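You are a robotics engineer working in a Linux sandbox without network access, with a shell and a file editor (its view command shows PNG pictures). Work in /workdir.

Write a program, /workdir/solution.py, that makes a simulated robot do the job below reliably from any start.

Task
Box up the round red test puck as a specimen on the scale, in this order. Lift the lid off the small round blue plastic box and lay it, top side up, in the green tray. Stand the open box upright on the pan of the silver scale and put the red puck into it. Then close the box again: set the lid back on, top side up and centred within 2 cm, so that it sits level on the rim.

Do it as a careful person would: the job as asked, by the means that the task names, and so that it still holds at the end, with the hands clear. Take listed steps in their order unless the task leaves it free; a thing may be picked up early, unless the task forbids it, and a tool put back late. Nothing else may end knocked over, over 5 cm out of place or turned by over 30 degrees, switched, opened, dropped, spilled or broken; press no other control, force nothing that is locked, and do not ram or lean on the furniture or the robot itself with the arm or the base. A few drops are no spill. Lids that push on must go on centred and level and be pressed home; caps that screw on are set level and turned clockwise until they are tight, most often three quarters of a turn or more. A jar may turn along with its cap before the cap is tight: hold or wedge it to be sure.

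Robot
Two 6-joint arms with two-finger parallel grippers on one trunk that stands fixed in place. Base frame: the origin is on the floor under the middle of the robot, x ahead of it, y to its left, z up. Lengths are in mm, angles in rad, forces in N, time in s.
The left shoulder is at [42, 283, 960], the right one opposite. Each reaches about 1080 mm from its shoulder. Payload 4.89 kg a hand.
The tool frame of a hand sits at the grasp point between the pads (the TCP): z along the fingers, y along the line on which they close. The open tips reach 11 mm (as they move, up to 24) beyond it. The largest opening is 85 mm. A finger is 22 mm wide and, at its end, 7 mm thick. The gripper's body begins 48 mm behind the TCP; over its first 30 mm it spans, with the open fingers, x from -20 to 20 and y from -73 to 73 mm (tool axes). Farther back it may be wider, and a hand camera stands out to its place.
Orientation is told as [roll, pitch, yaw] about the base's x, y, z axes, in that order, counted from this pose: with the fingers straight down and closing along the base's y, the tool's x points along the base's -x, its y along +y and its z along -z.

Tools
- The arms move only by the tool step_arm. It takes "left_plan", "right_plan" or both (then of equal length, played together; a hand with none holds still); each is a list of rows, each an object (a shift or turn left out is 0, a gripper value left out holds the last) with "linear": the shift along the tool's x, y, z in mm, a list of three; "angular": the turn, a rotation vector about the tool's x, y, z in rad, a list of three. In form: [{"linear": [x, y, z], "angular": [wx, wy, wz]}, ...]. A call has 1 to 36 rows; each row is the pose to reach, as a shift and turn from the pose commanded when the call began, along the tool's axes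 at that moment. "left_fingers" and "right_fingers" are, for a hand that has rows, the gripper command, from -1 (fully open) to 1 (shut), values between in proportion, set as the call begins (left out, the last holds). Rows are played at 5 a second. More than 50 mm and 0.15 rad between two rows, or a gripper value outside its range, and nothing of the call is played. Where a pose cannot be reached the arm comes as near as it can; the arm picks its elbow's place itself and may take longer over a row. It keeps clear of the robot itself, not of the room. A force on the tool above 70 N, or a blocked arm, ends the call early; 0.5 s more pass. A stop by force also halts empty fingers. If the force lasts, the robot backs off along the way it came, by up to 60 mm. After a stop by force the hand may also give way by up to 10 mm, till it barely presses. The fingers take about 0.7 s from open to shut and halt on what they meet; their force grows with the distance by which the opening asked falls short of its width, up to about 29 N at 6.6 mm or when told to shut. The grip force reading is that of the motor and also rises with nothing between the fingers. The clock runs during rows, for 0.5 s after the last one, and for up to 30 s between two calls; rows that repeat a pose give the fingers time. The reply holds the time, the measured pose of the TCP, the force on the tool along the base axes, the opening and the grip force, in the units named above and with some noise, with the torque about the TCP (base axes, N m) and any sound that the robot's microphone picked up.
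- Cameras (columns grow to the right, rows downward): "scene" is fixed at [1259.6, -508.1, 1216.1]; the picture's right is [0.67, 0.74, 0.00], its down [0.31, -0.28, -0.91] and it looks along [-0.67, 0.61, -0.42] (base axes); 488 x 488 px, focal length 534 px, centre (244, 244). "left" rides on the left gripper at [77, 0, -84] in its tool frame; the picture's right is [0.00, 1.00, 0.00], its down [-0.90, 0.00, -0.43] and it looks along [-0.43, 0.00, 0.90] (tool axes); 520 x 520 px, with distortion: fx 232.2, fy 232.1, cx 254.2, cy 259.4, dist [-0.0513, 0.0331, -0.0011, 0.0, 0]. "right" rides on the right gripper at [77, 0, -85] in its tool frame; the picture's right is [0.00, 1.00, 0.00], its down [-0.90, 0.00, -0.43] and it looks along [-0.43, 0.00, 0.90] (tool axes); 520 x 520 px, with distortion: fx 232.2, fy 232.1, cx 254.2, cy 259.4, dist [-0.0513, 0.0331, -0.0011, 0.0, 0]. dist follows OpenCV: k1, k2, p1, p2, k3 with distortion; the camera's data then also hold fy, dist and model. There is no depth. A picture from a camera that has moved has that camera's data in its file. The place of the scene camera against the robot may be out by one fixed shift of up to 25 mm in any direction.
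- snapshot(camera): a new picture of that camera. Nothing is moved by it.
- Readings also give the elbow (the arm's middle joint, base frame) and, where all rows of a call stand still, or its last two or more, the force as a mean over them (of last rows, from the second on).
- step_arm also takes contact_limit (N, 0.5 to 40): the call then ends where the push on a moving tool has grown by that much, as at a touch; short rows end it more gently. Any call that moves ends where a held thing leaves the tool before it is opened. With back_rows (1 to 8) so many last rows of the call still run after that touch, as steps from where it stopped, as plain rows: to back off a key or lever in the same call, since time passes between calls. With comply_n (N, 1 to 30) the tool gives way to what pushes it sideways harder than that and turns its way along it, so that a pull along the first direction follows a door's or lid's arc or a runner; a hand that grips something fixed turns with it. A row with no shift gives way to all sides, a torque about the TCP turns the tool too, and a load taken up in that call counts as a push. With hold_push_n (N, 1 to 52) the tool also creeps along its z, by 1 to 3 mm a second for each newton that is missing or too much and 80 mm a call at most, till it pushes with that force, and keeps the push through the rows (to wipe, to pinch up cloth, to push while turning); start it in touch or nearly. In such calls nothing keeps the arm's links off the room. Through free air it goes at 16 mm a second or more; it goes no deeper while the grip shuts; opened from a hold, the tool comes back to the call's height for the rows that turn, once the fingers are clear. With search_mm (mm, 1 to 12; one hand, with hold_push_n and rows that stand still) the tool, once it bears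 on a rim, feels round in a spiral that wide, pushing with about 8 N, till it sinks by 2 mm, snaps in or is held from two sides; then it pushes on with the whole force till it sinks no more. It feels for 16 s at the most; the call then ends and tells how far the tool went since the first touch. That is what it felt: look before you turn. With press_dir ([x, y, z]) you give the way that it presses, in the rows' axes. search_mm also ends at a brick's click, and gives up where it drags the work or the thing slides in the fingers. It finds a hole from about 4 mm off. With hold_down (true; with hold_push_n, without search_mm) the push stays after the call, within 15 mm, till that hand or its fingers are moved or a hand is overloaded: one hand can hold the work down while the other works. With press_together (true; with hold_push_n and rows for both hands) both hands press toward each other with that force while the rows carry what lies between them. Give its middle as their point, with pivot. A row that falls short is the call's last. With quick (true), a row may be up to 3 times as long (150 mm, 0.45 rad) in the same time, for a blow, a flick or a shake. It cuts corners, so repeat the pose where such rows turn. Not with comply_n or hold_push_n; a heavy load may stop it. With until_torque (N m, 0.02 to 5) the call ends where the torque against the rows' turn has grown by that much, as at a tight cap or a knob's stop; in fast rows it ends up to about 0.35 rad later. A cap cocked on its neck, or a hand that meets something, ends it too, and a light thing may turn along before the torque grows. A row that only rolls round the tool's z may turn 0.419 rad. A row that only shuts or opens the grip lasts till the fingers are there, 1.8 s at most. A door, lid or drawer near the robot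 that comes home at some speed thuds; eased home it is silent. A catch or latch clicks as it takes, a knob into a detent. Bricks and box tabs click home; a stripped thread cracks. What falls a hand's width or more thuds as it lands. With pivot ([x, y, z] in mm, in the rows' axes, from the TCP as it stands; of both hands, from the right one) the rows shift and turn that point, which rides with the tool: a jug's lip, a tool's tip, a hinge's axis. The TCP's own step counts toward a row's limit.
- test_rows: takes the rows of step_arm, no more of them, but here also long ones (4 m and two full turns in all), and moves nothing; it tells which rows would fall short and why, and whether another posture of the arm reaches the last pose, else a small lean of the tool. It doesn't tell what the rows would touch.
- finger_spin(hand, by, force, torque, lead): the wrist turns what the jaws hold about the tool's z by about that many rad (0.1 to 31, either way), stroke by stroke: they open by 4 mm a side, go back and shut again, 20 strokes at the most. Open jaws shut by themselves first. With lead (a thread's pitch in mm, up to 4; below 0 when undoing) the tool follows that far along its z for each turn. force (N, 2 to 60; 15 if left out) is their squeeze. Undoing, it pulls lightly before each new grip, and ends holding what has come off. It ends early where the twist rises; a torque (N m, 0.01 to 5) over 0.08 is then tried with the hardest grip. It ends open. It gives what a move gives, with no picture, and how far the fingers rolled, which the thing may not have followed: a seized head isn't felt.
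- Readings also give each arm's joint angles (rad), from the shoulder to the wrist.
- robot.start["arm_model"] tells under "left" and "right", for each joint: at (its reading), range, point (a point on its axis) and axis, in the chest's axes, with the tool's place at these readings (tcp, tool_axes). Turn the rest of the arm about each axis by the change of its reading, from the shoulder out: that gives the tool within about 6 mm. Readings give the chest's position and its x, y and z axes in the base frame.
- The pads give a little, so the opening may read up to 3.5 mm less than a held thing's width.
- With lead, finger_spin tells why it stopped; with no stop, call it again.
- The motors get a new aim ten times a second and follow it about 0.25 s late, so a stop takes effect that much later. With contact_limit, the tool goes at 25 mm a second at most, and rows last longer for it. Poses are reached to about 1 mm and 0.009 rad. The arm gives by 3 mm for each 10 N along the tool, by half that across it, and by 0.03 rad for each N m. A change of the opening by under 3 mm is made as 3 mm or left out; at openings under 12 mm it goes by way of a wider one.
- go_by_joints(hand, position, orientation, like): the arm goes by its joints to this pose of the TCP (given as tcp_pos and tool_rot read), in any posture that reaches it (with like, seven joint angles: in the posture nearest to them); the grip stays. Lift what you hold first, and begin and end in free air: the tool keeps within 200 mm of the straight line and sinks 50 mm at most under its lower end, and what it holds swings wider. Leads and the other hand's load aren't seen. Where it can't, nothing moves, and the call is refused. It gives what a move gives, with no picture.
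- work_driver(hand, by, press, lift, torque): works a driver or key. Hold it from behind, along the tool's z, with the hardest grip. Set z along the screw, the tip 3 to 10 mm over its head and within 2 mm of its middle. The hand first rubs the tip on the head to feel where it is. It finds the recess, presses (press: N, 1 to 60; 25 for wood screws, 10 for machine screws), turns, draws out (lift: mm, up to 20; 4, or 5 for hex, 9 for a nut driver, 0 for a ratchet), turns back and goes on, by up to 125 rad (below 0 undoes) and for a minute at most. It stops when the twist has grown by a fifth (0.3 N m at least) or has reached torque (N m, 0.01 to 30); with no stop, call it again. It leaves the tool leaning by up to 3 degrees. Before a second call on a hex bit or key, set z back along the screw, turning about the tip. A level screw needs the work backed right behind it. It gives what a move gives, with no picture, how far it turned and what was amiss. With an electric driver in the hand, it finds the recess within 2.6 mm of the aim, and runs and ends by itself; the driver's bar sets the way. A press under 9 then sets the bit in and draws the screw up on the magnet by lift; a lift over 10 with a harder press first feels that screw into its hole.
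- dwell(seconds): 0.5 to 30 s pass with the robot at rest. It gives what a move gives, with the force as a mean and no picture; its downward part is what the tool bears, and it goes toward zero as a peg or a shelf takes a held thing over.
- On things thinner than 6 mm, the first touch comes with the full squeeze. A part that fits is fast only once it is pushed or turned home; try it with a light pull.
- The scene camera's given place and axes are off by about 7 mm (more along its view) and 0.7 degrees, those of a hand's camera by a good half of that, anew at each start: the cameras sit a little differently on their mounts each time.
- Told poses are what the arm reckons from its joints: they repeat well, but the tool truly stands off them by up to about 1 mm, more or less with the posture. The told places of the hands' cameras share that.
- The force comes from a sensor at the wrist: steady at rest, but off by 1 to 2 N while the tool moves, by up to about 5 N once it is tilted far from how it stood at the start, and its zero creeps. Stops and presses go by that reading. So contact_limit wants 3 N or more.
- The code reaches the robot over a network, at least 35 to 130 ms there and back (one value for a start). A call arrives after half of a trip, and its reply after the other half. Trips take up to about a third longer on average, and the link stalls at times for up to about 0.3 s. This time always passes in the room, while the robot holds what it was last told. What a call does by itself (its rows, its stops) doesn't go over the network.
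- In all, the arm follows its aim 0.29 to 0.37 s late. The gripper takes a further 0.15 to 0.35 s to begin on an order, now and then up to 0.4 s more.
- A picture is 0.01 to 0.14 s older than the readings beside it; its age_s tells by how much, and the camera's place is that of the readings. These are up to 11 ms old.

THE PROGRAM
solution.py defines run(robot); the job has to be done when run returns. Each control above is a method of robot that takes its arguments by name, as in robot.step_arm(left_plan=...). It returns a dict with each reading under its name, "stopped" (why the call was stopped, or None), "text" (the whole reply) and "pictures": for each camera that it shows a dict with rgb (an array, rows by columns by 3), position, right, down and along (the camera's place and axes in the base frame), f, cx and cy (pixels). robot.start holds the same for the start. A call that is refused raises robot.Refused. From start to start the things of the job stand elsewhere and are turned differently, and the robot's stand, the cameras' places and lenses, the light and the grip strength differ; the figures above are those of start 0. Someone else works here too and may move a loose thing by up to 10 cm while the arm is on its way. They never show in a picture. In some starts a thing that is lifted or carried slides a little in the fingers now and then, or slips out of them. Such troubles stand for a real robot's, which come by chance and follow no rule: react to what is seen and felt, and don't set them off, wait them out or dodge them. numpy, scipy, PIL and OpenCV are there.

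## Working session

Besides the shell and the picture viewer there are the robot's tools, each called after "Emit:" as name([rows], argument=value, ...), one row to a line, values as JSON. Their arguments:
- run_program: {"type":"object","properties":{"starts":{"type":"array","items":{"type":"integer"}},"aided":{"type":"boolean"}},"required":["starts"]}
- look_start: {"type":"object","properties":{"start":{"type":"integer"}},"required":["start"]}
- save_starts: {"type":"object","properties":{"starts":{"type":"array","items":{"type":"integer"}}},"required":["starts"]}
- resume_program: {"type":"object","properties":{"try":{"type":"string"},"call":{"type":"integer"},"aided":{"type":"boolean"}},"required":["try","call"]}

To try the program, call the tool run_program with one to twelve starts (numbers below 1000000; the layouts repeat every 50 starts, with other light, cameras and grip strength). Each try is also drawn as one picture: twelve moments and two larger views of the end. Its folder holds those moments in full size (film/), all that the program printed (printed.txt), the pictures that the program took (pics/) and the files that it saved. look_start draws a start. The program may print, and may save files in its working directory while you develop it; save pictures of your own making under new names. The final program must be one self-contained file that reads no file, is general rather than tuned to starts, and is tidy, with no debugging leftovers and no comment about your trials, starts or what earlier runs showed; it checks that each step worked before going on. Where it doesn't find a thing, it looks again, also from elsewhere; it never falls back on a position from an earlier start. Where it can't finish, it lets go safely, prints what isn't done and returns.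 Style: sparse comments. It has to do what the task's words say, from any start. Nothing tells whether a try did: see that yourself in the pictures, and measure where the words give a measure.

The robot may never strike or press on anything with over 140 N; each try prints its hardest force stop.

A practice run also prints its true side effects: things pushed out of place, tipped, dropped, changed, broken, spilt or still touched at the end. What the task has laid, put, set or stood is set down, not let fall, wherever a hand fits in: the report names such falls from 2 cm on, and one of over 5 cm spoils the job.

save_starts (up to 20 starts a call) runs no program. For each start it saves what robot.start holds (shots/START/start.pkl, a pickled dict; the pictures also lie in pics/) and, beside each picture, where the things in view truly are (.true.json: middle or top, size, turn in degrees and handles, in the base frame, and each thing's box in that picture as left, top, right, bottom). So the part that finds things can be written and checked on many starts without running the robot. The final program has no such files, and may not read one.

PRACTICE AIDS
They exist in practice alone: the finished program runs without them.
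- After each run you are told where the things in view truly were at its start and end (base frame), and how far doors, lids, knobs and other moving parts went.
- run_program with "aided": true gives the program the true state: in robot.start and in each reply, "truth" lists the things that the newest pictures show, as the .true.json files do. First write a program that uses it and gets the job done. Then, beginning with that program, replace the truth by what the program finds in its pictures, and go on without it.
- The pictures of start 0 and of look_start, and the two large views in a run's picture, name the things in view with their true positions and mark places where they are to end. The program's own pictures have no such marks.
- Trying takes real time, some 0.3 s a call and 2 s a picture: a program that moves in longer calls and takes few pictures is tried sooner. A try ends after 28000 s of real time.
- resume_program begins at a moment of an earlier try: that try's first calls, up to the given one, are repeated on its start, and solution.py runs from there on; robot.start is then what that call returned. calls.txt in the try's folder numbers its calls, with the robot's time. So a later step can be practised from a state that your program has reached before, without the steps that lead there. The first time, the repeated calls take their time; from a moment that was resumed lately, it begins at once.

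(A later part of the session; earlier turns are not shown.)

```bash
cd /workdir && find runs/005_start1 | head -80 && cat $(find runs/005_start1 -name log.txt)
```

```text
runs/005_start1
runs/005_start1/log.txt
runs/005_start1/film
runs/005_start1/film/10_172s.png
runs/005_start1/film/05_81s.png
runs/005_start1/film/01_17s.png
runs/005_start1/film/03_49s.png
runs/005_start1/film/09_153s.png
runs/005_start1/film/06_94s.png
runs/005_start1/film/08_127s.png
runs/005_start1/film/00_0s.png
runs/005_start1/film/11_195s.png
runs/005_start1/film/07_112s.png
runs/005_start1/film/04_61s.png
runs/005_start1/film/02_29s.png
runs/005_start1/calls.txt
runs/005_start1/solution.py
runs/005_start1/printed.txt
runs/005_start1/pics
runs/005_start1/pics/014_left.png
runs/005_start1/pics/007_left.json
runs/005_start1/pics/083_left.json
runs/005_start1/pics/137_left.json
runs/005_start1/pics/114_left.json
runs/005_start1/pics/131_left.png
runs/005_start1/pics/000_scene.png
runs/005_start1/pics/104_left.png
runs/005_start1/pics/062_left.json
runs/005_start1/pics/153_left.json
runs/005_start1/pics/047_left.png
runs/005_start1/pics/000_left.json
runs/005_start1/pics/101_left.json
runs/005_start1/pics/153_left.png
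runs/005_start1/pics/117_left.png
runs/005_start1/pics/086_left.json
runs/005_start1/pics/078_left.json
runs/005_start1/pics/000_left.png
runs/005_start1/pics/083_left.png
runs/005_start1/pics/075_left.png
runs/005_start1/pics/090_left.png
runs/005_start1/pics/021_left.json
runs/005_start1/pics/017_left.json
runs/005_start1/pics/128_left.json
runs/005_start1/pics/000_scene.json
runs/005_start1/pics/106_left.png
runs/005_start1/pics/059_left.png
runs/005_start1/pics/093_left.json
runs/005_start1/pics/029_left.png
runs/005_start1/pics/111_left.json
runs/005_start1/pics/101_left.png
runs/005_start1/pics/004_left.json
runs/005_start1/pics/004_left.png
runs/005_start1/pics/050_left.png
runs/005_start1/pics/011_left.png
runs/005_start1/pics/114_left.png
runs/005_start1/pics/133_left.json
runs/005_start1/pics/062_left.png
runs/005_start1/pics/086_left.png
runs/005_start1/pics/131_left.json
runs/005_start1/pics/078_left.png
runs/005_start1/pics/037_left.json
runs/005_start1/pics/031_left.json
runs/005_start1/pics/000_right.png
runs/005_start1/pics/011_left.json
runs/005_start1/pics/106_left.json
runs/005_start1/pics/145_left.png
runs/005_start1/pics/117_left.json
runs/005_start1/pics/017_left.png
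runs/005_start1/pics/143_left.png
runs/005_start1/pics/143_left.json
runs/005_start1/pics/047_left.json
runs/005_start1/pics/009_left.json
runs/005_start1/pics/041_left.json
runs/005_start1/pics/141_left.png
runs/005_start1/pics/128_left.png
runs/005_start1/pics/090_left.json
runs/005_start1/pics/052_left.png
runs/005_start1/pics/052_left.json
runs/005_start1/pics/029_left.json
runs/005_start1/pics/064_left.png
  look 1 left mount [ 76.9   1.4 -87.6] 0.98 
  look 2 right mount [ 75.7   3.8 -89.4] 0.73 
  table 762.1973530494764
  seen closed box [684.3 -97.1 762.2] tilt 0.00 s 0.92
  seen closed box [682.9 -92.4 763.6] tilt 0.00 s 0.56
  seen closed box [ 681.1 -101.6  762.4] tilt 0.00 s 0.67
  seen tray [379.2 141.8 762.3] tilt 0.00 s 0.81
  seen tray None
  seen tray [365.3 126.9 759.8] tilt 0.00 s 0.81
  seen scale [713.3 197.5 762.2] tilt 0.00 s 0.83
  seen scale None
  seen scale [711.6 191.2 762.2] tilt 0.00 s 0.82
  seen puck [ 795.7 -171.9  762.2] tilt 0.00 s 0.90
  seen puck [ 793.8 -161.   762.2] tilt 0.00 s 1.00
  seen puck [ 785.5 -179.4  762.2] tilt 0.00 s 0.91
>> transfer lid in the tray
    r t5.5 -> [ 460.  -419.4 1070.2] yaw -0.34 lean 0.00 err [-0.1  0.5  0.2] gap 85.2 F [-0.1, 0.6, -0.1]  
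    l t8.0 -> [378.5 142.4 952.7] yaw -0.40 lean -0.00 err [-0.7  0.6  0.5] gap 85.2 F [0.1, 0.1, 0.1]  
  look 3 left mount [ 76.9   1.4 -87.6] 0.98 
  seen tray [378.  141.7 761.3] tilt 0.00 s 1.00
    l t11.4 -> [684.7 -97.  953. ] yaw -0.53 lean -0.00 err [0.4 0.1 0.8] gap 85.2 F [-0.2, 0.1, -0.1]  
  look 4 left mount [ 76.9   1.4 -87.6] 0.98 
  seen closed box [685.9 -93.3 759.8] tilt 0.00 s 1.00
    l t13.3 -> [686.8 -93.7 864.9] yaw -0.52 lean 0.01 err [ 0.9 -0.4  0.1] gap 85.2 F [0.0, -0.3, 0.3]  
  look 5 left mount [ 76.9   1.4 -87.6] 0.98 
  table 759.7090632086797 [686.1 -92.7 759.7] tilt 0.00 s 0.98
  route left twist -0.14 lean 0.00 in the tray
    l t15.5 -> [685.6 -92.9 949.1] yaw -0.52 lean 0.00 err [-0.5 -0.2 -0.6] gap 85.2 F [-0.1, -0.4, -0.5]  
  look 6 left mount [ 76.9   1.4 -87.6] 0.98 
  seen lid [685.5 -92.9 789.7] tilt 0.00 s 0.93
  route left twist -0.14 lean 0.00 in the tray
>> pick left lid in the tray 
    l t17.3 -> [685.9 -93.4 866.3] yaw -0.66 lean -0.00 err [ 0.4 -0.5  0.4] gap 85.2 F [-0.4, -0.2, 0.1]  
  look 7 left mount [ 76.9   1.4 -87.6] 0.98 
  seen lid [685.7 -92.8 789.7] tilt 0.00 s 0.84
    l t19.1 -> [685.5 -92.7 831.6] yaw -0.67 lean 0.01 err [-0.2  0.1 -0.1] gap 85.2 F [-0.2, 0.5, 0.1]  
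    l t21.1 -> [685.8 -92.9 808. ] yaw -0.66 lean -0.01 err [ 0.1 -0.1  0.1] gap 85.2 F [-0.2, -0.2, 0.2] {'contact_limit': 4.5} 
  look 8 left mount [ 76.9   1.4 -87.6] 0.98 
  fit pick lid [686.  -91.9 789.7] tilt 0.00 s 0.88
    l t23.5 -> [685.8 -92.9 808.3] yaw -0.66 lean -0.01 err [0.  0.  0.3] gap 68.4 F [-0.1, -0.4, 0.5] {'left_fingers': 1.0} 
    l t25.3 -> [685.7 -92.8 835.9] yaw -0.66 lean -0.00 err [-0.1  0.1 -0.4] gap 68.4 F [0.0, -0.2, -0.1]  
  look 9 left mount [ 76.9   1.4 -87.6] 0.98 grip [-0.1  0.1 19.7] lean -0.038 s 0.88
>> put left in the tray
    l t28.6 -> [519.9  17.4 836.6] yaw -1.84 lean -0.02 err [10.8 -8.2 -0. ] gap 17.7 F [-0.1, -0.1, -0.2]  stopped in row 12 (left hand): the held thing left the tool; the commanded pose is now the measured one
!!  put the lid slipped out of the fingers
!!  transfer the lid slipped out of the fingers
>> recover
    l t31.7 -> [520.   17.3 836.7] yaw -1.84 lean -0.02 err [0.  0.  0.1] gap 85.2 F [0.0, -0.2, 0.1] {'left_fingers': -1.0} 
>> transfer lid in the tray
    l t33.3 -> [519.9  17.3 889.5] yaw -1.84 lean -0.01 err [-0.1  0.  -0.2] gap 85.2 F [0.2, -0.1, 0.0]  
    l t37.1 -> [377.7 142.  950. ] yaw -0.40 lean 0.00 err [-0.3  0.3  0.3] gap 85.2 F [0.2, -0.3, -0.2]  
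  look 10 left mount [ 76.9   1.4 -87.6] 0.98 
  seen tray [378.2 141.5 761.5] tilt 0.00 s 1.00
  route left twist 0.42 lean 0.00 in the tray
    l t39.6 -> [519.7  16.5 949.6] yaw -0.50 lean 0.00 err [-0.3 -0.8 -0.1] gap 85.2 F [-0.2, 0.2, 0.1]  
  look 11 left mount [ 76.9   1.4 -87.6] 0.98 
  seen lid [564.7  -7.5 759.7] tilt 0.00 s 1.00
  route left twist -0.00 lean -0.00 in the tray
>> pick left lid in the tray 
    l t41.8 -> [565.3  -6.7 836. ] yaw -0.50 lean 0.00 err [0.6 0.8 0.1] gap 85.2 F [-0.6, 0.0, 0.3]  
  look 12 left mount [ 76.9   1.4 -87.6] 0.98 
  seen lid [565.   -5.7 759.7] tilt 0.00 s 1.00
    l t43.5 -> [564.5  -5.7 831.7] yaw -0.50 lean 0.00 err [-0.5 -0.  -0. ] gap 85.2 F [0.0, 0.1, 0.2]  
    l t46.7 -> [565.5  -5.1 778.3] yaw -0.50 lean 0.00 err [0.5 0.6 0.4] gap 85.2 F [0.0, 0.0, 0.2] {'contact_limit': 4.5} 
  look 13 left mount [ 76.9   1.4 -87.6] 0.98 
  fit pick lid [565.2  -5.1 759.7] tilt 0.00 s 0.94
    l t48.9 -> [565.5  -5.  778.4] yaw -0.50 lean 0.00 err [0.  0.1 0.1] gap 68.4 F [0.0, 0.1, 0.2] {'left_fingers': 1.0} 
    l t51.1 -> [566.1  -5.9 835.7] yaw -0.50 lean 0.00 err [ 0.6 -0.9 -0.7] gap 68.4 F [0.0, -0.5, 0.2]  
  look 14 left mount [ 76.9   1.4 -87.6] 0.98 grip [-0.   0.  19.2] lean -0.007 s 0.97
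>> put left in the tray
    l t53.3 -> [485.8  73.9 836.6] yaw -0.28 lean -0.01 err [ 62.8 -62.3  -0.3] gap 19.5 F [0.3, 0.0, 0.3]  stopped in row 7 (left hand): the held thing left the tool; the commanded pose is now the measured one
!!  put the lid slipped out of the fingers
!!  transfer the lid slipped out of the fingers
>> recover
    l t56.2 -> [485.9  74.  836.5] yaw -0.28 lean -0.00 err [0.1 0.  0. ] gap 85.2 F [0.0, 0.0, 0.0] {'left_fingers': -1.0} 
>> transfer lid in the tray
    l t58.4 -> [378.2 141.5 949.6] yaw -0.39 lean 0.00 err [ 0.   0.  -0.1] gap 85.2 F [-0.2, -0.4, 0.1]  
  look 15 left mount [ 76.9   1.4 -87.6] 0.98 
  seen tray [378.2 141.4 761.4] tilt 0.00 s 1.00
  route left twist -0.70 lean 0.00 in the tray
    l t60.7 -> [485.6  73.6 949.4] yaw -0.44 lean -0.00 err [-0.2 -0.4 -0.3] gap 85.2 F [-0.5, 0.2, 0.1]  
  look 16 left mount [ 76.9   1.4 -87.6] 0.98 
  seen lid [525.7  47.2 759.7] tilt 0.00 s 1.00
  route left twist -0.00 lean -0.00 in the tray
>> pick left lid in the tray 
    l t62.9 -> [524.7  47.3 835.6] yaw -0.45 lean -0.00 err [-1.   0.1 -0.3] gap 85.2 F [0.1, 0.2, 0.2]  
  look 17 left mount [ 76.9   1.4 -87.6] 0.98 
  seen lid [525.8  49.  759.7] tilt 0.00 s 1.00
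    l t64.6 -> [526.2  48.5 831.9] yaw -0.44 lean -0.00 err [ 0.4 -0.5  0.2] gap 85.2 F [-0.2, 0.0, 0.4]  
    l t67.8 -> [525.5  49.1 777.4] yaw -0.44 lean -0.00 err [-0.3  0.1 -0.5] gap 85.2 F [0.1, -0.2, 0.4] {'contact_limit': 4.5} 
  look 18 left mount [ 76.9   1.4 -87.6] 0.98 
  fit pick lid [525.5  49.8 759.7] tilt 0.00 s 0.96
    l t70.2 -> [525.5  49.  777.4] yaw -0.45 lean 0.00 err [ 0.  -0.1  0. ] gap 68.7 F [-0.1, -0.2, 0.5] {'left_fingers': 1.0} 
    l t72.3 -> [525.2  49.  835.5] yaw -0.45 lean -0.00 err [-0.3  0.   0.1] gap 68.7 F [0.0, -0.3, -0.3]  
  look 19 left mount [ 76.9   1.4 -87.6] 0.98 grip [ 0.   0.1 17.5] lean -0.003 s 0.96
>> put left in the tray
    l t74.9 -> [423.4 136.4 835.9] yaw -0.12 lean 0.00 err [0.5 0.3 0.7] gap 68.7 F [0.3, -0.3, -0.1]  
  look 20 left mount [ 76.9   1.4 -87.6] 0.98 grip [ 0.4  0.  17.3] lean -0.005 s 0.99
  fit sight tray [379.8 142.4 761.4] tilt 0.00 s 1.00
  sight in the tray [379.8 142.4 761.4] tilt 0.00 s 1.00
    l t76.7 -> [380.  142.  834.5] yaw -0.12 lean -0.01 err [-0.2 -0.3 -0.5] gap 68.7 F [0.1, 0.4, 0.1]  
  look 21 left mount [ 76.9   1.4 -87.6] 0.98 grip [ 0.2 -0.1 17.3] lean -0.018 s 0.97
  fit line_up tray [378.9 142.4 761.4] tilt 0.00 s 1.00
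    l t78.0 -> [381.  142.7 834.9] yaw -0.12 lean -0.01 err [ 0.7  0.3 -0.1] gap 68.7 F [0.1, 0.0, 0.5]  
    l t81.3 -> [379.4 143.1 783.2] yaw -0.12 lean -0.02 err [-0.9  0.7  0.2] gap 68.7 F [-0.3, 0.1, 0.2] {'contact_limit': 4.5} 
    l t82.9 -> [380.4 142.5 780.9] yaw -0.12 lean -0.02 err [0.1 0.1 6.9] gap 68.7 F [0.2, 0.2, 1.2] {'contact_limit': 4.5} stopped in row 5 (left hand): the force on the tool changed by as much as was asked; the commanded pose now li
    l t84.2 -> [380.3 142.5 780.9] yaw -0.12 lean -0.02 err [-0.1  0.   0. ] gap 78.9 F [0.1, 0.2, 0.6] {'left_fingers': -0.8352941176470587} 
    l t86.2 -> [380.1 142.6 826. ] yaw -0.12 lean -0.02 err [-0.2  0.1  0.1] gap 78.9 F [-0.1, 0.1, -0.4]  
    l t87.6 -> [380.2 142.6 826.1] yaw -0.12 lean -0.02 err [0.1 0.  0.1] gap 85.2 F [-0.1, 0.1, -0.3] {'left_fingers': -1.0} 
>> check left lid in the tray
    l t89.2 -> [380.  142.4 844.3] yaw -0.12 lean -0.02 err [-0.2 -0.2 -0.4] gap 85.2 F [-0.2, -0.1, 0.1]  
    l t91.0 -> [379.4 142.6 950.3] yaw -0.40 lean 0.00 err [-0.4  0.2  0.6] gap 85.2 F [-0.1, 0.1, -0.2]  
  look 22 left mount [ 76.9   1.4 -87.6] 0.98 
  seen lid [380.1 140.  761.7] tilt 0.00 s 1.00
  seen tray [378.  141.3 761.6] tilt 0.00 s 1.00
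>> transfer box on the pan
    l t94.2 -> [713.6 197.5 949.6] yaw -0.13 lean 0.00 err [ 0.3  0.  -0.1] gap 85.2 F [-0.4, -0.1, -0.1]  
  look 23 left mount [ 76.9   1.4 -87.6] 0.98 
  seen scale [715.9 199.1 759.7] tilt 0.00 s 0.88
  route left twist 0.28 lean -0.00 on the pan
    l t97.2 -> [686.1 -93.  950.4] yaw -0.52 lean -0.00 err [ 0.  -0.3  0.7] gap 85.2 F [-0.3, 0.1, -0.1]  
  look 24 left mount [ 76.9   1.4 -87.6] 0.98 
  seen box [685.6 -94.6 759.7] tilt 0.00 s 1.00
  route left twist -0.00 lean -0.00 on the pan
>> pick left box on the pan 
    l t99.2 -> [686.4 -94.3 843.9] yaw -0.53 lean 0.01 err [0.8 0.3 0.4] gap 85.2 F [-0.1, 0.0, 0.1]  
  look 25 left mount [ 76.9   1.4 -87.6] 0.98 
  seen box [685.6 -93.3 759.7] tilt 0.00 s 0.92
    l t101.1 -> [685.5 -93.5 832. ] yaw -0.52 lean 0.01 err [-0.1 -0.2  0.3] gap 85.2 F [-0.3, 0.4, 0.2]  
    l t104.1 -> [685.4 -93.1 785.7] yaw -0.52 lean -0.00 err [-0.2  0.2  0.2] gap 85.2 F [-0.1, -0.1, 0.2] {'contact_limit': 4.5} 
  look 26 left mount [ 76.9   1.4 -87.6] 0.98 
  fit pick box [685.9 -92.7 759.7] tilt 0.00 s 0.88
    l t106.3 -> [685.4 -93.2 785.9] yaw -0.52 lean -0.00 err [ 0.  -0.1  0.2] gap 63.6 F [-0.1, -0.1, 0.5] {'left_fingers': 1.0} 
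    l t108.5 -> [685.5 -93.4 843.3] yaw -0.52 lean -0.01 err [ 0.1 -0.2 -0.6] gap 62.7 F [0.1, 0.3, -0.8]  
  look 27 left mount [ 76.9   1.4 -87.6] 0.98 grip [-0.3  0.1 26.1] lean -0.018 s 0.81
>> put left on the pan
    l t112.2 -> [716.8 199.2 842.5] yaw -0.13 lean -0.02 err [ 0.8  0.2 -1.3] gap 62.7 F [-0.1, -0.2, -0.2]  
  look 28 left mount [ 76.9   1.4 -87.6] 0.98 grip [ 0.   0.  25.9] lean -0.021 s 0.94
  sight on the pan [715.9 199.1 759.7] tilt 0.00 s 0.88
    l t113.6 -> [716.6 199.1 843.4] yaw -0.13 lean -0.02 err [ 0.1  0.1 -0.2] gap 62.7 F [-0.1, -0.1, -0.2]  
    l t116.2 -> [715.8 198.7 807.9] yaw -0.13 lean -0.02 err [-0.7 -0.3  0.3] gap 62.7 F [-0.1, -0.1, -0.1] {'contact_limit': 4.5} 
    l t118.0 -> [716.3 198.8 804.2] yaw -0.13 lean -0.03 err [-0.2 -0.2  5.6] gap 62.7 F [-0.5, -0.1, 1.4] {'contact_limit': 4.5} stopped in row 6 (left hand): the force on the tool changed by as much as was asked; the commanded pose now li
    l t119.6 -> [716.3 198.8 804.2] yaw -0.14 lean -0.03 err [0. 0. 0.] gap 85.2 F [0.0, 0.1, 0.3] {'left_fingers': -1.0} 
    l t121.6 -> [716.2 198.8 848.9] yaw -0.14 lean -0.03 err [-0.1  0.  -0.3] gap 85.2 F [-0.3, 0.2, 0.1]  
>> check left box on the pan
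    l t123.4 -> [715.7 199.  949.9] yaw -0.13 lean -0.01 err [-0.2 -0.1  0.2] gap 85.2 F [0.0, 0.2, -0.3]  
  look 29 left mount [ 76.9   1.4 -87.6] 0.98 
  seen box [715.7 197.6 777.7] tilt 0.00 s 1.00
  seen scale [714.3 197.9 759.7] tilt 0.00 s 0.77
>> transfer puck in the box
  route left twist -0.00 lean 0.14 in the box
    l t127.2 -> [ 750.8 -136.4  950.1] yaw -0.52 lean 0.00 err [ 0.3 -0.5  0.4] gap 85.2 F [-0.3, 0.2, 0.0]  
  look 30 left mount [ 76.9   1.4 -87.6] 0.98 
  seen puck [ 795.  -163.8  761.7] tilt 0.00 s 0.90
  route left twist 0.28 lean 0.14 in the box
>> pick left puck in the box 
    l t129.4 -> [ 792.4 -163.2  853.3] yaw -0.25 lean 0.14 err [-0.2 -0.  -0.7] gap 85.2 F [-0.4, -0.1, -0.2]  
  look 31 left mount [ 76.9   1.4 -87.6] 0.98 
  seen puck [ 795.5 -162.   761.7] tilt 0.00 s 0.98
    l t130.9 -> [ 792.4 -163.1  853.6] yaw -0.25 lean 0.14 err [0.  0.1 0.3] gap 72.0 F [-0.2, -0.2, -0.1] {'left_fingers': -0.6941176470588235} 
    l t132.4 -> [ 793.  -161.3  831.5] yaw -0.25 lean 0.14 err [-0.1  0.1 -0.2] gap 72.0 F [0.3, -0.3, -0.4]  
    l t135.0 -> [ 792.8 -161.4  797. ] yaw -0.25 lean 0.14 err [-0.3 -0.   1. ] gap 72.0 F [-0.1, -0.5, -0.3] {'contact_limit': 4.5} 
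  look 32 left mount [ 76.9   1.4 -87.6] 0.98 
  fit pick puck [ 795.4 -161.5  761.7] tilt 0.00 s 1.00
    l t137.4 -> [ 792.7 -161.2  796.4] yaw -0.25 lean 0.14 err [-0.1  0.2 -0.6] gap 48.3 F [0.0, -0.4, -0.2] {'left_fingers': 1.0} 
    l t139.6 -> [ 793.1 -161.7  852.1] yaw -0.25 lean 0.14 err [ 0.4 -0.5 -0.3] gap 48.3 F [0.1, -0.5, -1.5]  
  look 33 left mount [ 76.9   1.4 -87.6] 0.98 grip [ 1.9 -0.1 34.7] lean 0.066 s 0.93
>> put left in the box
    l t144.0 -> [759.  204.1 860.3] yaw 0.15 lean 0.07 err [-0.8 -0.   1.8] gap 47.7 F [0.2, 0.0, -1.0]  
  look 34 left mount [ 76.9   1.4 -87.6] 0.98 grip [ 2.4 -0.1 38.4] lean 0.043 s 1.00
  fit sight box [715.9 199.3 777.7] tilt 0.00 s 1.00
  sight in the box [715.9 199.3 777.7] tilt 0.00 s 1.00
    l t145.7 -> [716.8 199.2 862.1] yaw 0.14 lean 0.04 err [ 0.2 -0.3 -0.1] gap 47.7 F [0.1, 0.4, -1.1]  
  look 35 left mount [ 76.9   1.4 -87.6] 0.98 grip [ 3.1 -0.1 37.4] lean 0.059 s 0.89
  fit line_up box [716.  198.9 777.7] tilt 0.00 s 1.00
    l t147.0 -> [716.7 200.5 861.2] yaw 0.15 lean 0.06 err [-0.1  0.9 -0. ] gap 47.7 F [-0.1, 0.2, -0.9]  
    l t149.2 -> [717.  199.4 834.2] yaw 0.15 lean 0.06 err [ 0.2 -0.2  0.5] gap 47.7 F [-0.2, 0.0, -0.7] {'contact_limit': 4.5} 
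    l t151.2 -> [717.1 199.3 829.7] yaw 0.15 lean 0.06 err [ 0.3 -0.3  5. ] gap 47.7 F [0.2, 0.3, 1.2] {'contact_limit': 4.5} stopped in row 7 (left hand): the force on the tool changed by as much as was asked; the commanded pose now li
    l t152.6 -> [717.1 199.2 829.7] yaw 0.15 lean 0.06 err [ 0.  -0.1  0. ] gap 72.0 F [0.3, 0.1, 0.2] {'left_fingers': -0.6941176470588235} 
    l t154.6 -> [716.6 199.1 874.1] yaw 0.15 lean 0.06 err [-0.5 -0.1 -0.6] gap 72.0 F [-0.2, 0.0, -0.5]  
    l t156.0 -> [716.6 199.1 874.2] yaw 0.15 lean 0.06 err [0.  0.  0.1] gap 84.9 F [-0.2, 0.0, -0.1] {'left_fingers': -1.0} 
>> check left puck in the box
    l t157.8 -> [716.1 199.2 950. ] yaw -0.13 lean -0.00 err [ 0.2 -0.1  0.3] gap 84.9 F [-0.1, 0.2, -0.4]  
  look 36 left mount [ 76.9   1.4 -87.6] 0.98 
  seen box [717.2 198.3 777.7] tilt 0.00 s 0.94
>> transfer lid on the box
  route left twist -2.79 lean -0.00 on the box
    l t161.2 -> [380.  139.1 949.6] yaw -0.39 lean 0.00 err [-0.1 -0.9 -0.1] gap 84.9 F [-0.1, 0.2, 0.0]  
  look 37 left mount [ 76.9   1.4 -87.6] 0.98 
  seen lid [380.2 140.4 761.7] tilt 0.00 s 1.00
  route left twist 0.28 lean 0.00 on the box
>> pick left lid on the box 
    l t163.2 -> [380.  141.1 838. ] yaw -0.12 lean 0.00 err [-0.2  0.7  0.1] gap 84.9 F [0.0, 0.1, 0.6]  
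  look 38 left mount [ 76.9   1.4 -87.6] 0.98 
  seen lid [381.6 141.5 761.7] tilt 0.00 s 0.92
    l t164.7 -> [380.  141.1 838. ] yaw -0.12 lean 0.00 err [0. 0. 0.] gap 78.0 F [0.0, 0.0, 0.4] {'left_fingers': -0.8352941176470587} 
    l t166.3 -> [382.  140.9 831.9] yaw -0.12 lean 0.00 err [ 0.4 -0.6  0.2] gap 78.0 F [-0.1, 0.1, 0.2]  
    l t169.5 -> [381.1 141.5 779.9] yaw -0.12 lean 0.00 err [-0.5 -0.   0. ] gap 78.0 F [0.0, 0.3, 0.3] {'contact_limit': 4.5} 
  look 39 left mount [ 76.9   1.4 -87.6] 0.98 
  fit pick lid [382.  141.6 761.7] tilt 0.00 s 0.62
    l t171.9 -> [381.4 141.7 780.9] yaw -0.12 lean 0.00 err [0.3 0.2 1. ] gap 68.7 F [-0.7, 0.5, 3.4] {'left_fingers': 1.0} 
    l t174.1 -> [380.8 141.9 835.8] yaw -0.12 lean 0.00 err [-0.6  0.2 -1.1] gap 68.7 F [0.0, 0.1, -0.5]  
  look 40 left mount [ 76.9   1.4 -87.6] 0.98 grip [ 1.6 -0.1 17.3] lean -0.015 s 0.99
>> put left on the box
    l t178.7 -> [764.2 206.6 837.9] yaw 0.15 lean -0.01 err [ 0.7  1.2 -1. ] gap 68.7 F [-0.2, 0.0, 0.0]  
  look 41 left mount [ 76.9   1.4 -87.6] 0.98 grip [ 1.7  0.  17.1] lean -0.010 s 0.99
  fit sight box [716.4 200.1 777.7] tilt 0.00 s 1.00
  sight on the box [716.4 200.1 777.7] tilt 0.00 s 1.00
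    l t180.4 -> [718.5 200.1 838.8] yaw 0.14 lean -0.01 err [ 0.3 -0.3  0. ] gap 68.7 F [0.0, -0.1, -0.1]  
  look 42 left mount [ 76.9   1.4 -87.6] 0.98 grip [ 1.8 -0.  16.8] lean -0.009 s 0.98
  fit line_up box [717.  199.4 777.7] tilt 0.00 s 0.91
    l t181.8 -> [718.4 201.  839.1] yaw 0.15 lean -0.01 err [0.1 0.6 0.6] gap 68.7 F [0.3, 0.1, -0.1]  
    l t183.4 -> [717.9 199.8 827.6] yaw 0.15 lean -0.01 err [-0.4 -0.6 -0.9] gap 68.7 F [0.0, 0.0, 0.2] {'contact_limit': 4.5} 
    l t185.3 -> [718.2 200.5 824.2] yaw 0.15 lean 0.00 err [-0.1  0.1  4.7] gap 68.7 F [0.0, -0.1, 0.8] {'contact_limit': 4.5} stopped in row 7 (left hand): the force on the tool changed by as much as was asked; the commanded pose now li
    l t186.7 -> [718.2 200.5 824.1] yaw 0.15 lean 0.00 err [ 0.   0.  -0.1] gap 85.2 F [0.0, 0.1, 0.2] {'left_fingers': -1.0} 
    l t188.7 -> [718.6 200.4 869.1] yaw 0.15 lean 0.00 err [ 0.4 -0.1  0. ] gap 85.2 F [0.0, 0.5, -0.2]  
>> check left lid on the box
    l t190.2 -> [661.8 192.9 902.1] yaw 0.15 lean 0.00 err [-0.2  0.9 -0.6] gap 85.2 F [0.1, 0.2, -0.1]  
  look 43 left mount [ 76.9   1.4 -87.6] 0.98 
  seen lid [716.8 199.4 807.7] tilt 0.00 s 0.97
  fit check_closed box [717.2 198.7 777.7] tilt 0.00 s 0.67
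  closed [716.8 199.4 807.7] tilt 0.00 s 0.97 [717.2 198.7 777.7] tilt 0.00 s 0.67
>> recover
    l t192.0 -> [662.3 192.1 950. ] yaw 0.15 lean 0.00 err [ 0.5 -0.8  0.3] gap 85.2 F [-0.3, 0.0, -0.2]  
    l t194.8 -> [ 459.3  420.  1070.4] yaw 0.34 lean 0.01 err [-0.8 -0.1  0.4] gap 85.2 F [-0.3, 0.0, -0.3]  
```

View /workdir/runs/005_start1/film.png

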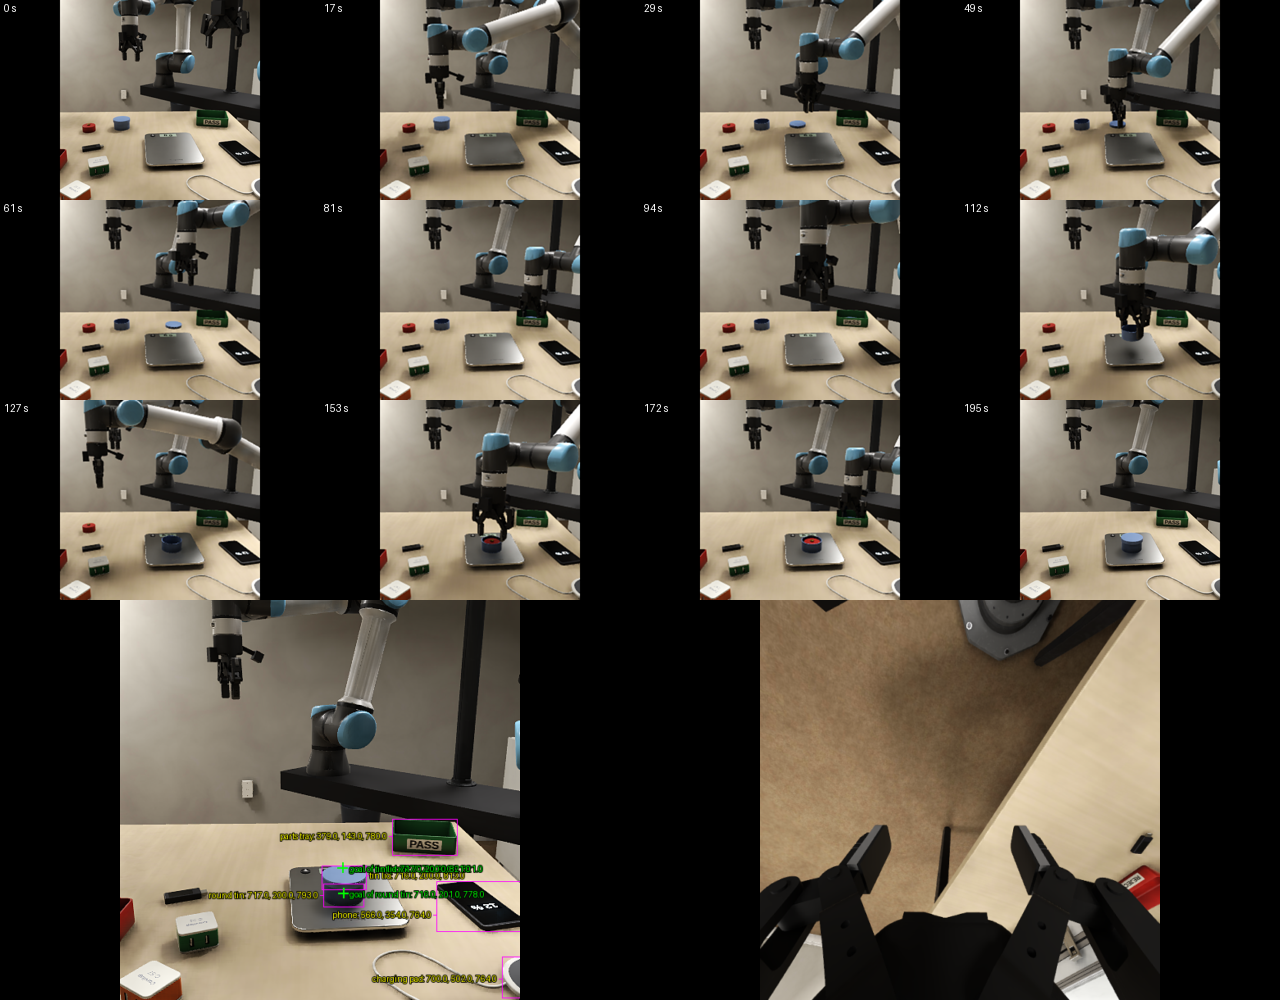

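Emit:
run_program(starts=[0,2,3,4,5,6,16,17])

```text
start 0: the program ran to its end; ended at 220 s after 137 calls; force stops 0; side effects: none; picture: runs/006_start0/film.png
truly, at the start (base frame, mm): tin lid middle [792.0, -57.0, 795.0], turned -45.0 degrees; parts tray middle [602.0, 13.0, 780.0], turned -14.0 degrees; round tin middle [792.0, -57.0, 775.0], turned -45.0 degrees; parts scale pan top [822.0, 236.0, 778.0], turned -42.0 degrees; test puck middle [964.0, -58.0, 772.0], turned -147.0 degrees; parts scale tare button middle [793.0, 122.0, 779.0], slid to -0.0 (shut 0.0, open 2.0); parts scale middle [810.0, 223.0, 769.0], turned -42.0 degrees; phone middle [672.0, 389.0, 764.0], turned -33.0 degrees; pad cord middle [922.0, 423.0, 762.0]
truly, at the end (base frame, mm): tin lid middle [824.0, 236.0, 813.0], turned -64.0 degrees; parts tray middle [603.0, 13.0, 780.0], turned -14.0 degrees; round tin middle [823.0, 236.0, 793.0], turned -24.0 degrees; parts scale pan top [822.0, 236.0, 778.0], turned -42.0 degrees; phone middle [672.0, 389.0, 764.0], turned -33.0 degrees
truly, parts that move: parts scale tare button slides from 0 (shut) to 2 (open) mm: -0 at the start, -0 to -0 on the way, -0 at the end; brass insert slides from 0 (shut) to 5 (open) mm: 0 at the start, 0 to 0 on the way, 0 at the end; green charger prongs turns from 0 (shut) to 90 (open) degrees: 0 at the start, 0 to 0 on the way, 0 at the end; left case latch turns from 0 (shut) to 80 (open) degrees: 0 at the start, 0 to 0 on the way, 0 at the end; orange charger prongs turns from 0 (shut) to 90 (open) degrees: 0 at the start, 0 to 0 on the way, 0 at the end; outlet switch turns from -12 (shut) to 12 (open) degrees: -12 at the start, -12 to -12 on the way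, -12 at the end
Trying again: the puck didn't come down on the table as it should.
Done: the puck is boxed up on the scale.

start 2: the program ran to its end; ended at 170 s after 119 calls; force stops 0; side effects: none; picture: runs/006_start2/film.png
truly, at the start (base frame, mm): tin lid middle [721.0, -127.0, 795.0], turned -45.0 degrees; parts tray middle [482.0, -46.0, 780.0], turned 2.0 degrees; round tin middle [721.0, -127.0, 775.0], turned -45.0 degrees; parts scale pan top [751.0, 165.0, 778.0], turned -42.0 degrees; test puck middle [624.0, -165.0, 772.0], turned 45.0 degrees; brass insert middle [624.0, -165.0, 781.0], slid to 0.0 (shut 0.0, open 5.0); phone middle [601.0, 318.0, 764.0], turned -33.0 degrees; parts scale middle [739.0, 152.0, 769.0], turned -42.0 degrees; parts scale tare button middle [722.0, 51.0, 779.0], slid to -0.0 (shut 0.0, open 2.0)
truly, at the end (base frame, mm): tin lid middle [748.0, 163.0, 813.0], turned 23.0 degrees; parts tray middle [481.0, -45.0, 780.0], turned 2.0 degrees; round tin middle [748.0, 164.0, 793.0], turned -35.0 degrees; parts scale pan top [751.0, 165.0, 778.0], turned -42.0 degrees; phone middle [601.0, 318.0, 764.0], turned -33.0 degrees; charging pad middle [735.0, 467.0, 764.0], turned -45.0 degrees
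truly, parts that move: brass insert slides from 0 (shut) to 5 (open) mm: 0 at the start, 0 to 0 on the way, 0 at the end; parts scale tare button slides from 0 (shut) to 2 (open) mm: -0 at the start, -0 to -0 on the way, -0 at the end; green charger prongs turns from 0 (shut) to 90 (open) degrees: 0 at the start, 0 to 0 on the way, 0 at the end; orange charger prongs turns from 0 (shut) to 90 (open) degrees: 0 at the start, 0 to 0 on the way, 0 at the end; outlet switch turns from -12 (shut) to 12 (open) degrees: -12 at the start, -12 to -12 on the way, -12 at the end
Trying again: the box has moved.
Trying again: the puck slipped out of the fingers.
Done: the puck is boxed up on the scale.

start 3: the program ran to its end; ended at 159 s after 104 calls; force stops 0; side effects: none; picture: runs/006_start3/film.png
truly, at the start (base frame, mm): tin lid middle [686.0, -92.0, 795.0], turned -45.0 degrees; parts tray middle [499.0, -10.0, 780.0], turned -98.0 degrees; round tin middle [686.0, -92.0, 775.0], turned -45.0 degrees; parts scale pan top [716.0, 201.0, 778.0], turned -42.0 degrees; test puck middle [905.0, -300.0, 772.0], turned -74.0 degrees; parts scale tare button middle [687.0, 87.0, 779.0], slid to -0.0 (shut 0.0, open 2.0); parts scale middle [703.0, 188.0, 769.0], turned -42.0 degrees; phone middle [566.0, 354.0, 764.0], turned -33.0 degrees; brass insert middle [905.0, -300.0, 781.0], slid to 0.0 (shut 0.0, open 5.0); usb meter middle [870.0, -10.0, 765.0], turned 155.0 degrees; usb charger middle [930.0, 117.0, 775.0], turned -25.0 degrees; green charger prongs middle [930.0, 93.0, 775.0], turned to 0.0 degrees (shut 0.0, open 90.0)
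truly, at the end (base frame, mm): tin lid middle [719.0, 201.0, 813.0], turned -3.0 degrees; parts tray middle [499.0, -8.0, 780.0], turned -98.0 degrees; round tin middle [719.0, 201.0, 793.0], turned -22.0 degrees; parts scale pan top [716.0, 201.0, 778.0], turned -42.0 degrees; test puck middle [720.0, 201.0, 792.0], turned -127.0 degrees; phone middle [566.0, 354.0, 764.0], turned -33.0 degrees; charging pad middle [700.0, 502.0, 764.0], turned -45.0 degrees; parts scale middle [703.0, 188.0, 769.0], turned -42.0 degrees
truly, parts that move: parts scale tare button slides from 0 (shut) to 2 (open) mm: -0 at the start, -0 to -0 on the way, -0 at the end; brass insert slides from 0 (shut) to 5 (open) mm: 0 at the start, 0 to 0 on the way, 0 at the end; green charger prongs turns from 0 (shut) to 90 (open) degrees: 0 at the start, 0 to 0 on the way, 0 at the end; orange charger prongs turns from 0 (shut) to 90 (open) degrees: 0 at the start, 0 to 0 on the way, 0 at the end; case lid turns from 0 (shut) to 102 (open) degrees: -0 at the start, -0 to -0 on the way, -0 at the end; left case latch turns from 0 (shut) to 80 (open) degrees: 0 at the start, 0 to 0 on the way, 0 at the end; carrying handle turns from 0 (shut) to 90 (open) degrees: 0 at the start, 0 to 0 on the way, 0 at the end
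Done: the puck is boxed up on the scale.

start 4: the program ran to its end; ended at 229 s after 147 calls; force stops 0; side effects: none; picture: runs/006_start4/film.png
truly, at the start (base frame, mm): tin lid middle [792.0, -56.0, 795.0], turned -45.0 degrees; parts tray middle [611.0, 33.0, 780.0], turned 169.0 degrees; round tin middle [792.0, -56.0, 775.0], turned -45.0 degrees; parts scale pan top [822.0, 236.0, 778.0], turned -42.0 degrees; test puck middle [885.0, -380.0, 772.0], turned 168.0 degrees; parts scale tare button middle [793.0, 122.0, 779.0], slid to -0.0 (shut 0.0, open 2.0); phone middle [672.0, 389.0, 764.0], turned -33.0 degrees; parts scale middle [810.0, 223.0, 769.0], turned -42.0 degrees; brass insert middle [885.0, -380.0, 781.0], slid to 0.0 (shut 0.0, open 5.0)
truly, at the end (base frame, mm): tin lid middle [821.0, 237.0, 813.0], turned 88.0 degrees; parts tray middle [611.0, 33.0, 780.0], turned 169.0 degrees; round tin middle [821.0, 237.0, 793.0], turned -25.0 degrees; parts scale pan top [822.0, 236.0, 778.0], turned -42.0 degrees; phone middle [672.0, 389.0, 764.0], turned -33.0 degrees
truly, parts that move: parts scale tare button slides from 0 (shut) to 2 (open) mm: -0 at the start, -0 to -0 on the way, -0 at the end; brass insert slides from 0 (shut) to 5 (open) mm: 0 at the start, 0 to 0 on the way, 0 at the end; green charger prongs turns from 0 (shut) to 90 (open) degrees: 0 at the start, 0 to 0 on the way, 0 at the end; orange charger prongs turns from 0 (shut) to 90 (open) degrees: 0 at the start, 0 to 0 on the way, 0 at the end
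Trying again: the puck didn't come down on the table as it should.
Done: the puck is boxed up on the scale.

start 5: the program ran to its end; ended at 154 s after 102 calls; force stops 0; side effects: none; picture: runs/006_start5/film.png
truly, at the start (base frame, mm): tin lid middle [757.0, -92.0, 795.0], turned -45.0 degrees; parts tray middle [526.0, 18.0, 780.0], turned -90.0 degrees; round tin middle [757.0, -92.0, 775.0], turned -45.0 degrees; parts scale pan top [786.0, 201.0, 778.0], turned -42.0 degrees; test puck middle [590.0, -140.0, 772.0], turned 102.0 degrees; brass insert middle [590.0, -140.0, 781.0], slid to 0.0 (shut 0.0, open 5.0); phone middle [636.0, 354.0, 764.0], turned -33.0 degrees; parts scale tare button middle [758.0, 87.0, 779.0], slid to -0.0 (shut 0.0, open 2.0); parts scale middle [774.0, 187.0, 769.0], turned -42.0 degrees
truly, at the end (base frame, mm): tin lid middle [788.0, 200.0, 813.0], turned -32.0 degrees; parts tray middle [526.0, 18.0, 780.0], turned -90.0 degrees; round tin middle [789.0, 200.0, 793.0], turned -23.0 degrees; parts scale pan top [786.0, 201.0, 778.0], turned -42.0 degrees; phone middle [636.0, 354.0, 764.0], turned -33.0 degrees; charging pad middle [771.0, 502.0, 764.0], turned -45.0 degrees
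truly, parts that move: brass insert slides from 0 (shut) to 5 (open) mm: 0 at the start, 0 to 0 on the way, 0 at the end; parts scale tare button slides from 0 (shut) to 2 (open) mm: -0 at the start, -0 to -0 on the way, -0 at the end; green charger prongs turns from 0 (shut) to 90 (open) degrees: 0 at the start, 0 to 0 on the way, 0 at the end; orange charger prongs turns from 0 (shut) to 90 (open) degrees: 0 at the start, 0 to 0 on the way, 0 at the end
Trying again: the puck has moved.
Done: the puck is boxed up on the scale.

start 6: the program ran to its end; ended at 158 s after 101 calls; force stops 0; side effects: none; picture: runs/006_start6/film.png
truly, at the start (base frame, mm): tin lid middle [721.0, -127.0, 795.0], turned -45.0 degrees; parts tray middle [397.0, -3.0, 780.0], turned 110.0 degrees; round tin middle [721.0, -127.0, 775.0], turned -45.0 degrees; parts scale pan top [751.0, 166.0, 778.0], turned -42.0 degrees; test puck middle [856.0, -319.0, 772.0], turned 52.0 degrees; parts scale tare button middle [722.0, 52.0, 779.0], slid to -0.0 (shut 0.0, open 2.0); parts scale middle [739.0, 152.0, 769.0], turned -42.0 degrees; brass insert middle [856.0, -319.0, 781.0], slid to 0.0 (shut 0.0, open 5.0); phone middle [601.0, 318.0, 764.0], turned -33.0 degrees
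truly, at the end (base frame, mm): tin lid middle [750.0, 170.0, 813.0], turned -43.0 degrees; parts tray middle [397.0, -3.0, 780.0], turned 110.0 degrees; round tin middle [751.0, 169.0, 793.0], turned -24.0 degrees; parts scale pan top [751.0, 166.0, 778.0], turned -42.0 degrees; phone middle [601.0, 318.0, 764.0], turned -33.0 degrees; charging pad middle [735.0, 467.0, 764.0], turned -45.0 degrees
truly, parts that move: parts scale tare button slides from 0 (shut) to 2 (open) mm: -0 at the start, -0 to -0 on the way, -0 at the end; brass insert slides from 0 (shut) to 5 (open) mm: 0 at the start, 0 to 0 on the way, 0 at the end; green charger prongs turns from 0 (shut) to 90 (open) degrees: 0 at the start, 0 to 0 on the way, 0 at the end; left case latch turns from 0 (shut) to 80 (open) degrees: 0 at the start, 0 to 0 on the way, 0 at the end; orange charger prongs turns from 0 (shut) to 90 (open) degrees: 0 at the start, 0 to 0 on the way, 0 at the end; outlet switch turns from -12 (shut) to 12 (open) degrees: -12 at the start, -12 to -12 on the way, -12 at the end; carrying handle turns from 0 (shut) to 90 (open) degrees: 0 at the start, 0 to 0 on the way, 0 at the end
Done: the puck is boxed up on the scale.

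start 16: the program ran to its end; ended at 385 s after 270 calls; force stops 0; side effects: none; picture: runs/006_start16/film.png
truly, at the start (base frame, mm): tin lid middle [757.0, -92.0, 795.0], turned -45.0 degrees; parts tray middle [463.0, 25.0, 780.0], turned 3.0 degrees; round tin middle [757.0, -92.0, 775.0], turned -45.0 degrees; parts scale pan top [786.0, 201.0, 778.0], turned -42.0 degrees; test puck middle [1030.0, -145.0, 772.0], turned -31.0 degrees; phone middle [636.0, 354.0, 764.0], turned -33.0 degrees; parts scale middle [774.0, 188.0, 769.0], turned -42.0 degrees; parts scale tare button middle [758.0, 87.0, 779.0], slid to -0.0 (shut 0.0, open 2.0)
truly, at the end (base frame, mm): tin lid middle [786.0, 199.0, 813.0], turned -113.0 degrees; parts tray middle [463.0, 25.0, 780.0], turned 3.0 degrees; round tin middle [785.0, 199.0, 793.0], turned -24.0 degrees; parts scale pan top [786.0, 201.0, 778.0], turned -42.0 degrees; phone middle [636.0, 354.0, 764.0], turned -33.0 degrees
truly, parts that move: parts scale tare button slides from 0 (shut) to 2 (open) mm: -0 at the start, -0 to -0 on the way, -0 at the end; brass insert slides from 0 (shut) to 5 (open) mm: 0 at the start, 0 to 0 on the way, 0 at the end; green charger prongs turns from 0 (shut) to 90 (open) degrees: 0 at the start, 0 to 0 on the way, 0 at the end; orange charger prongs turns from 0 (shut) to 90 (open) degrees: 0 at the start, 0 to 0 on the way, 0 at the end; case lid turns from 0 (shut) to 102 (open) degrees: -0 at the start, -0 to -0 on the way, -0 at the end; left case latch turns from 0 (shut) to 80 (open) degrees: 0 at the start, 0 to 0 on the way, 0 at the end; carrying handle turns from 0 (shut) to 90 (open) degrees: 0 at the start, 0 to 0 on the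 way, 0 at the end
Trying again: the puck didn't come down on the table as it should.
Trying again: this grip doesn't get the puck in the box.
Trying again: this grip doesn't get the puck in the box.
Trying again: this grip doesn't get the puck in the box.
Trying again: this grip doesn't get the puck in the box.
Trying again: this grip doesn't get the puck in the box.
Trying again: this grip doesn't get the puck in the box.
Done: the puck is boxed up on the scale.

start 17: the program ran to its end; ended at 314 s after 233 calls; force stops 0; side effects: none; picture: runs/006_start17/film.png
truly, at the start (base frame, mm): tin lid middle [720.0, -150.0, 795.0], turned -90.0 degrees; parts tray middle [601.0, 224.0, 780.0], turned -104.0 degrees; round tin middle [720.0, -150.0, 775.0], turned -90.0 degrees; parts scale pan top [948.0, 36.0, 778.0], turned -87.0 degrees; test puck middle [615.0, -233.0, 772.0], turned 31.0 degrees; brass insert middle [615.0, -233.0, 781.0], slid to 0.0 (shut 0.0, open 5.0)
truly, at the end (base frame, mm): tin lid middle [601.0, 225.0, 769.0], turned -76.0 degrees; parts tray middle [601.0, 224.0, 780.0], turned -104.0 degrees; round tin middle [928.0, 41.0, 793.0], turned -81.0 degrees; parts scale pan top [948.0, 36.0, 778.0], turned -87.0 degrees; test puck middle [925.0, 42.0, 792.0], turned 22.0 degrees; left case latch middle [843.0, -543.0, 894.0], turned to 0.0 degrees (shut 0.0, open 80.0)
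truly, parts that move: brass insert slides from 0 (shut) to 5 (open) mm: 0 at the start, 0 to 0 on the way, 0 at the end; left case latch turns from 0 (shut) to 80 (open) degrees: 0 at the start, 0 to 0 on the way, 0 at the end; parts scale tare button slides from 0 (shut) to 2 (open) mm: -0 at the start, -0 to -0 on the way, -0 at the end; green charger prongs turns from 0 (shut) to 90 (open) degrees: 0 at the start, 0 to 0 on the way, 0 at the end; orange charger prongs turns from 0 (shut) to 90 (open) degrees: 0 at the start, 0 to 0 on the way, 0 at the end; outlet switch turns from -12 (shut) to 12 (open) degrees: -12 at the start, -12 to -12 on the way, -12 at the end
Trying again: this grip doesn't get the puck in the box.
Trying again: no good view of the box.
Trying again: the puck isn't between the fingers.
Trying again: the puck isn't between the fingers.
Trying again: the puck isn't between the fingers.
Trying again: the puck isn't between the fingers.
Trying again: the puck isn't between the fingers.
Trying again: the puck has moved.
Trying again: the puck isn't between the fingers.
Trying again: the puck isn't between the fingers.
Trying again: the puck has moved.
Trying again: the puck isn't between the fingers.
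Trying again: the puck has moved.
Trying again: the puck isn't between the fingers.
Trying again: the puck has moved.
Trying again: the puck has moved.
Not done: puck in the box, lid on the box.
```

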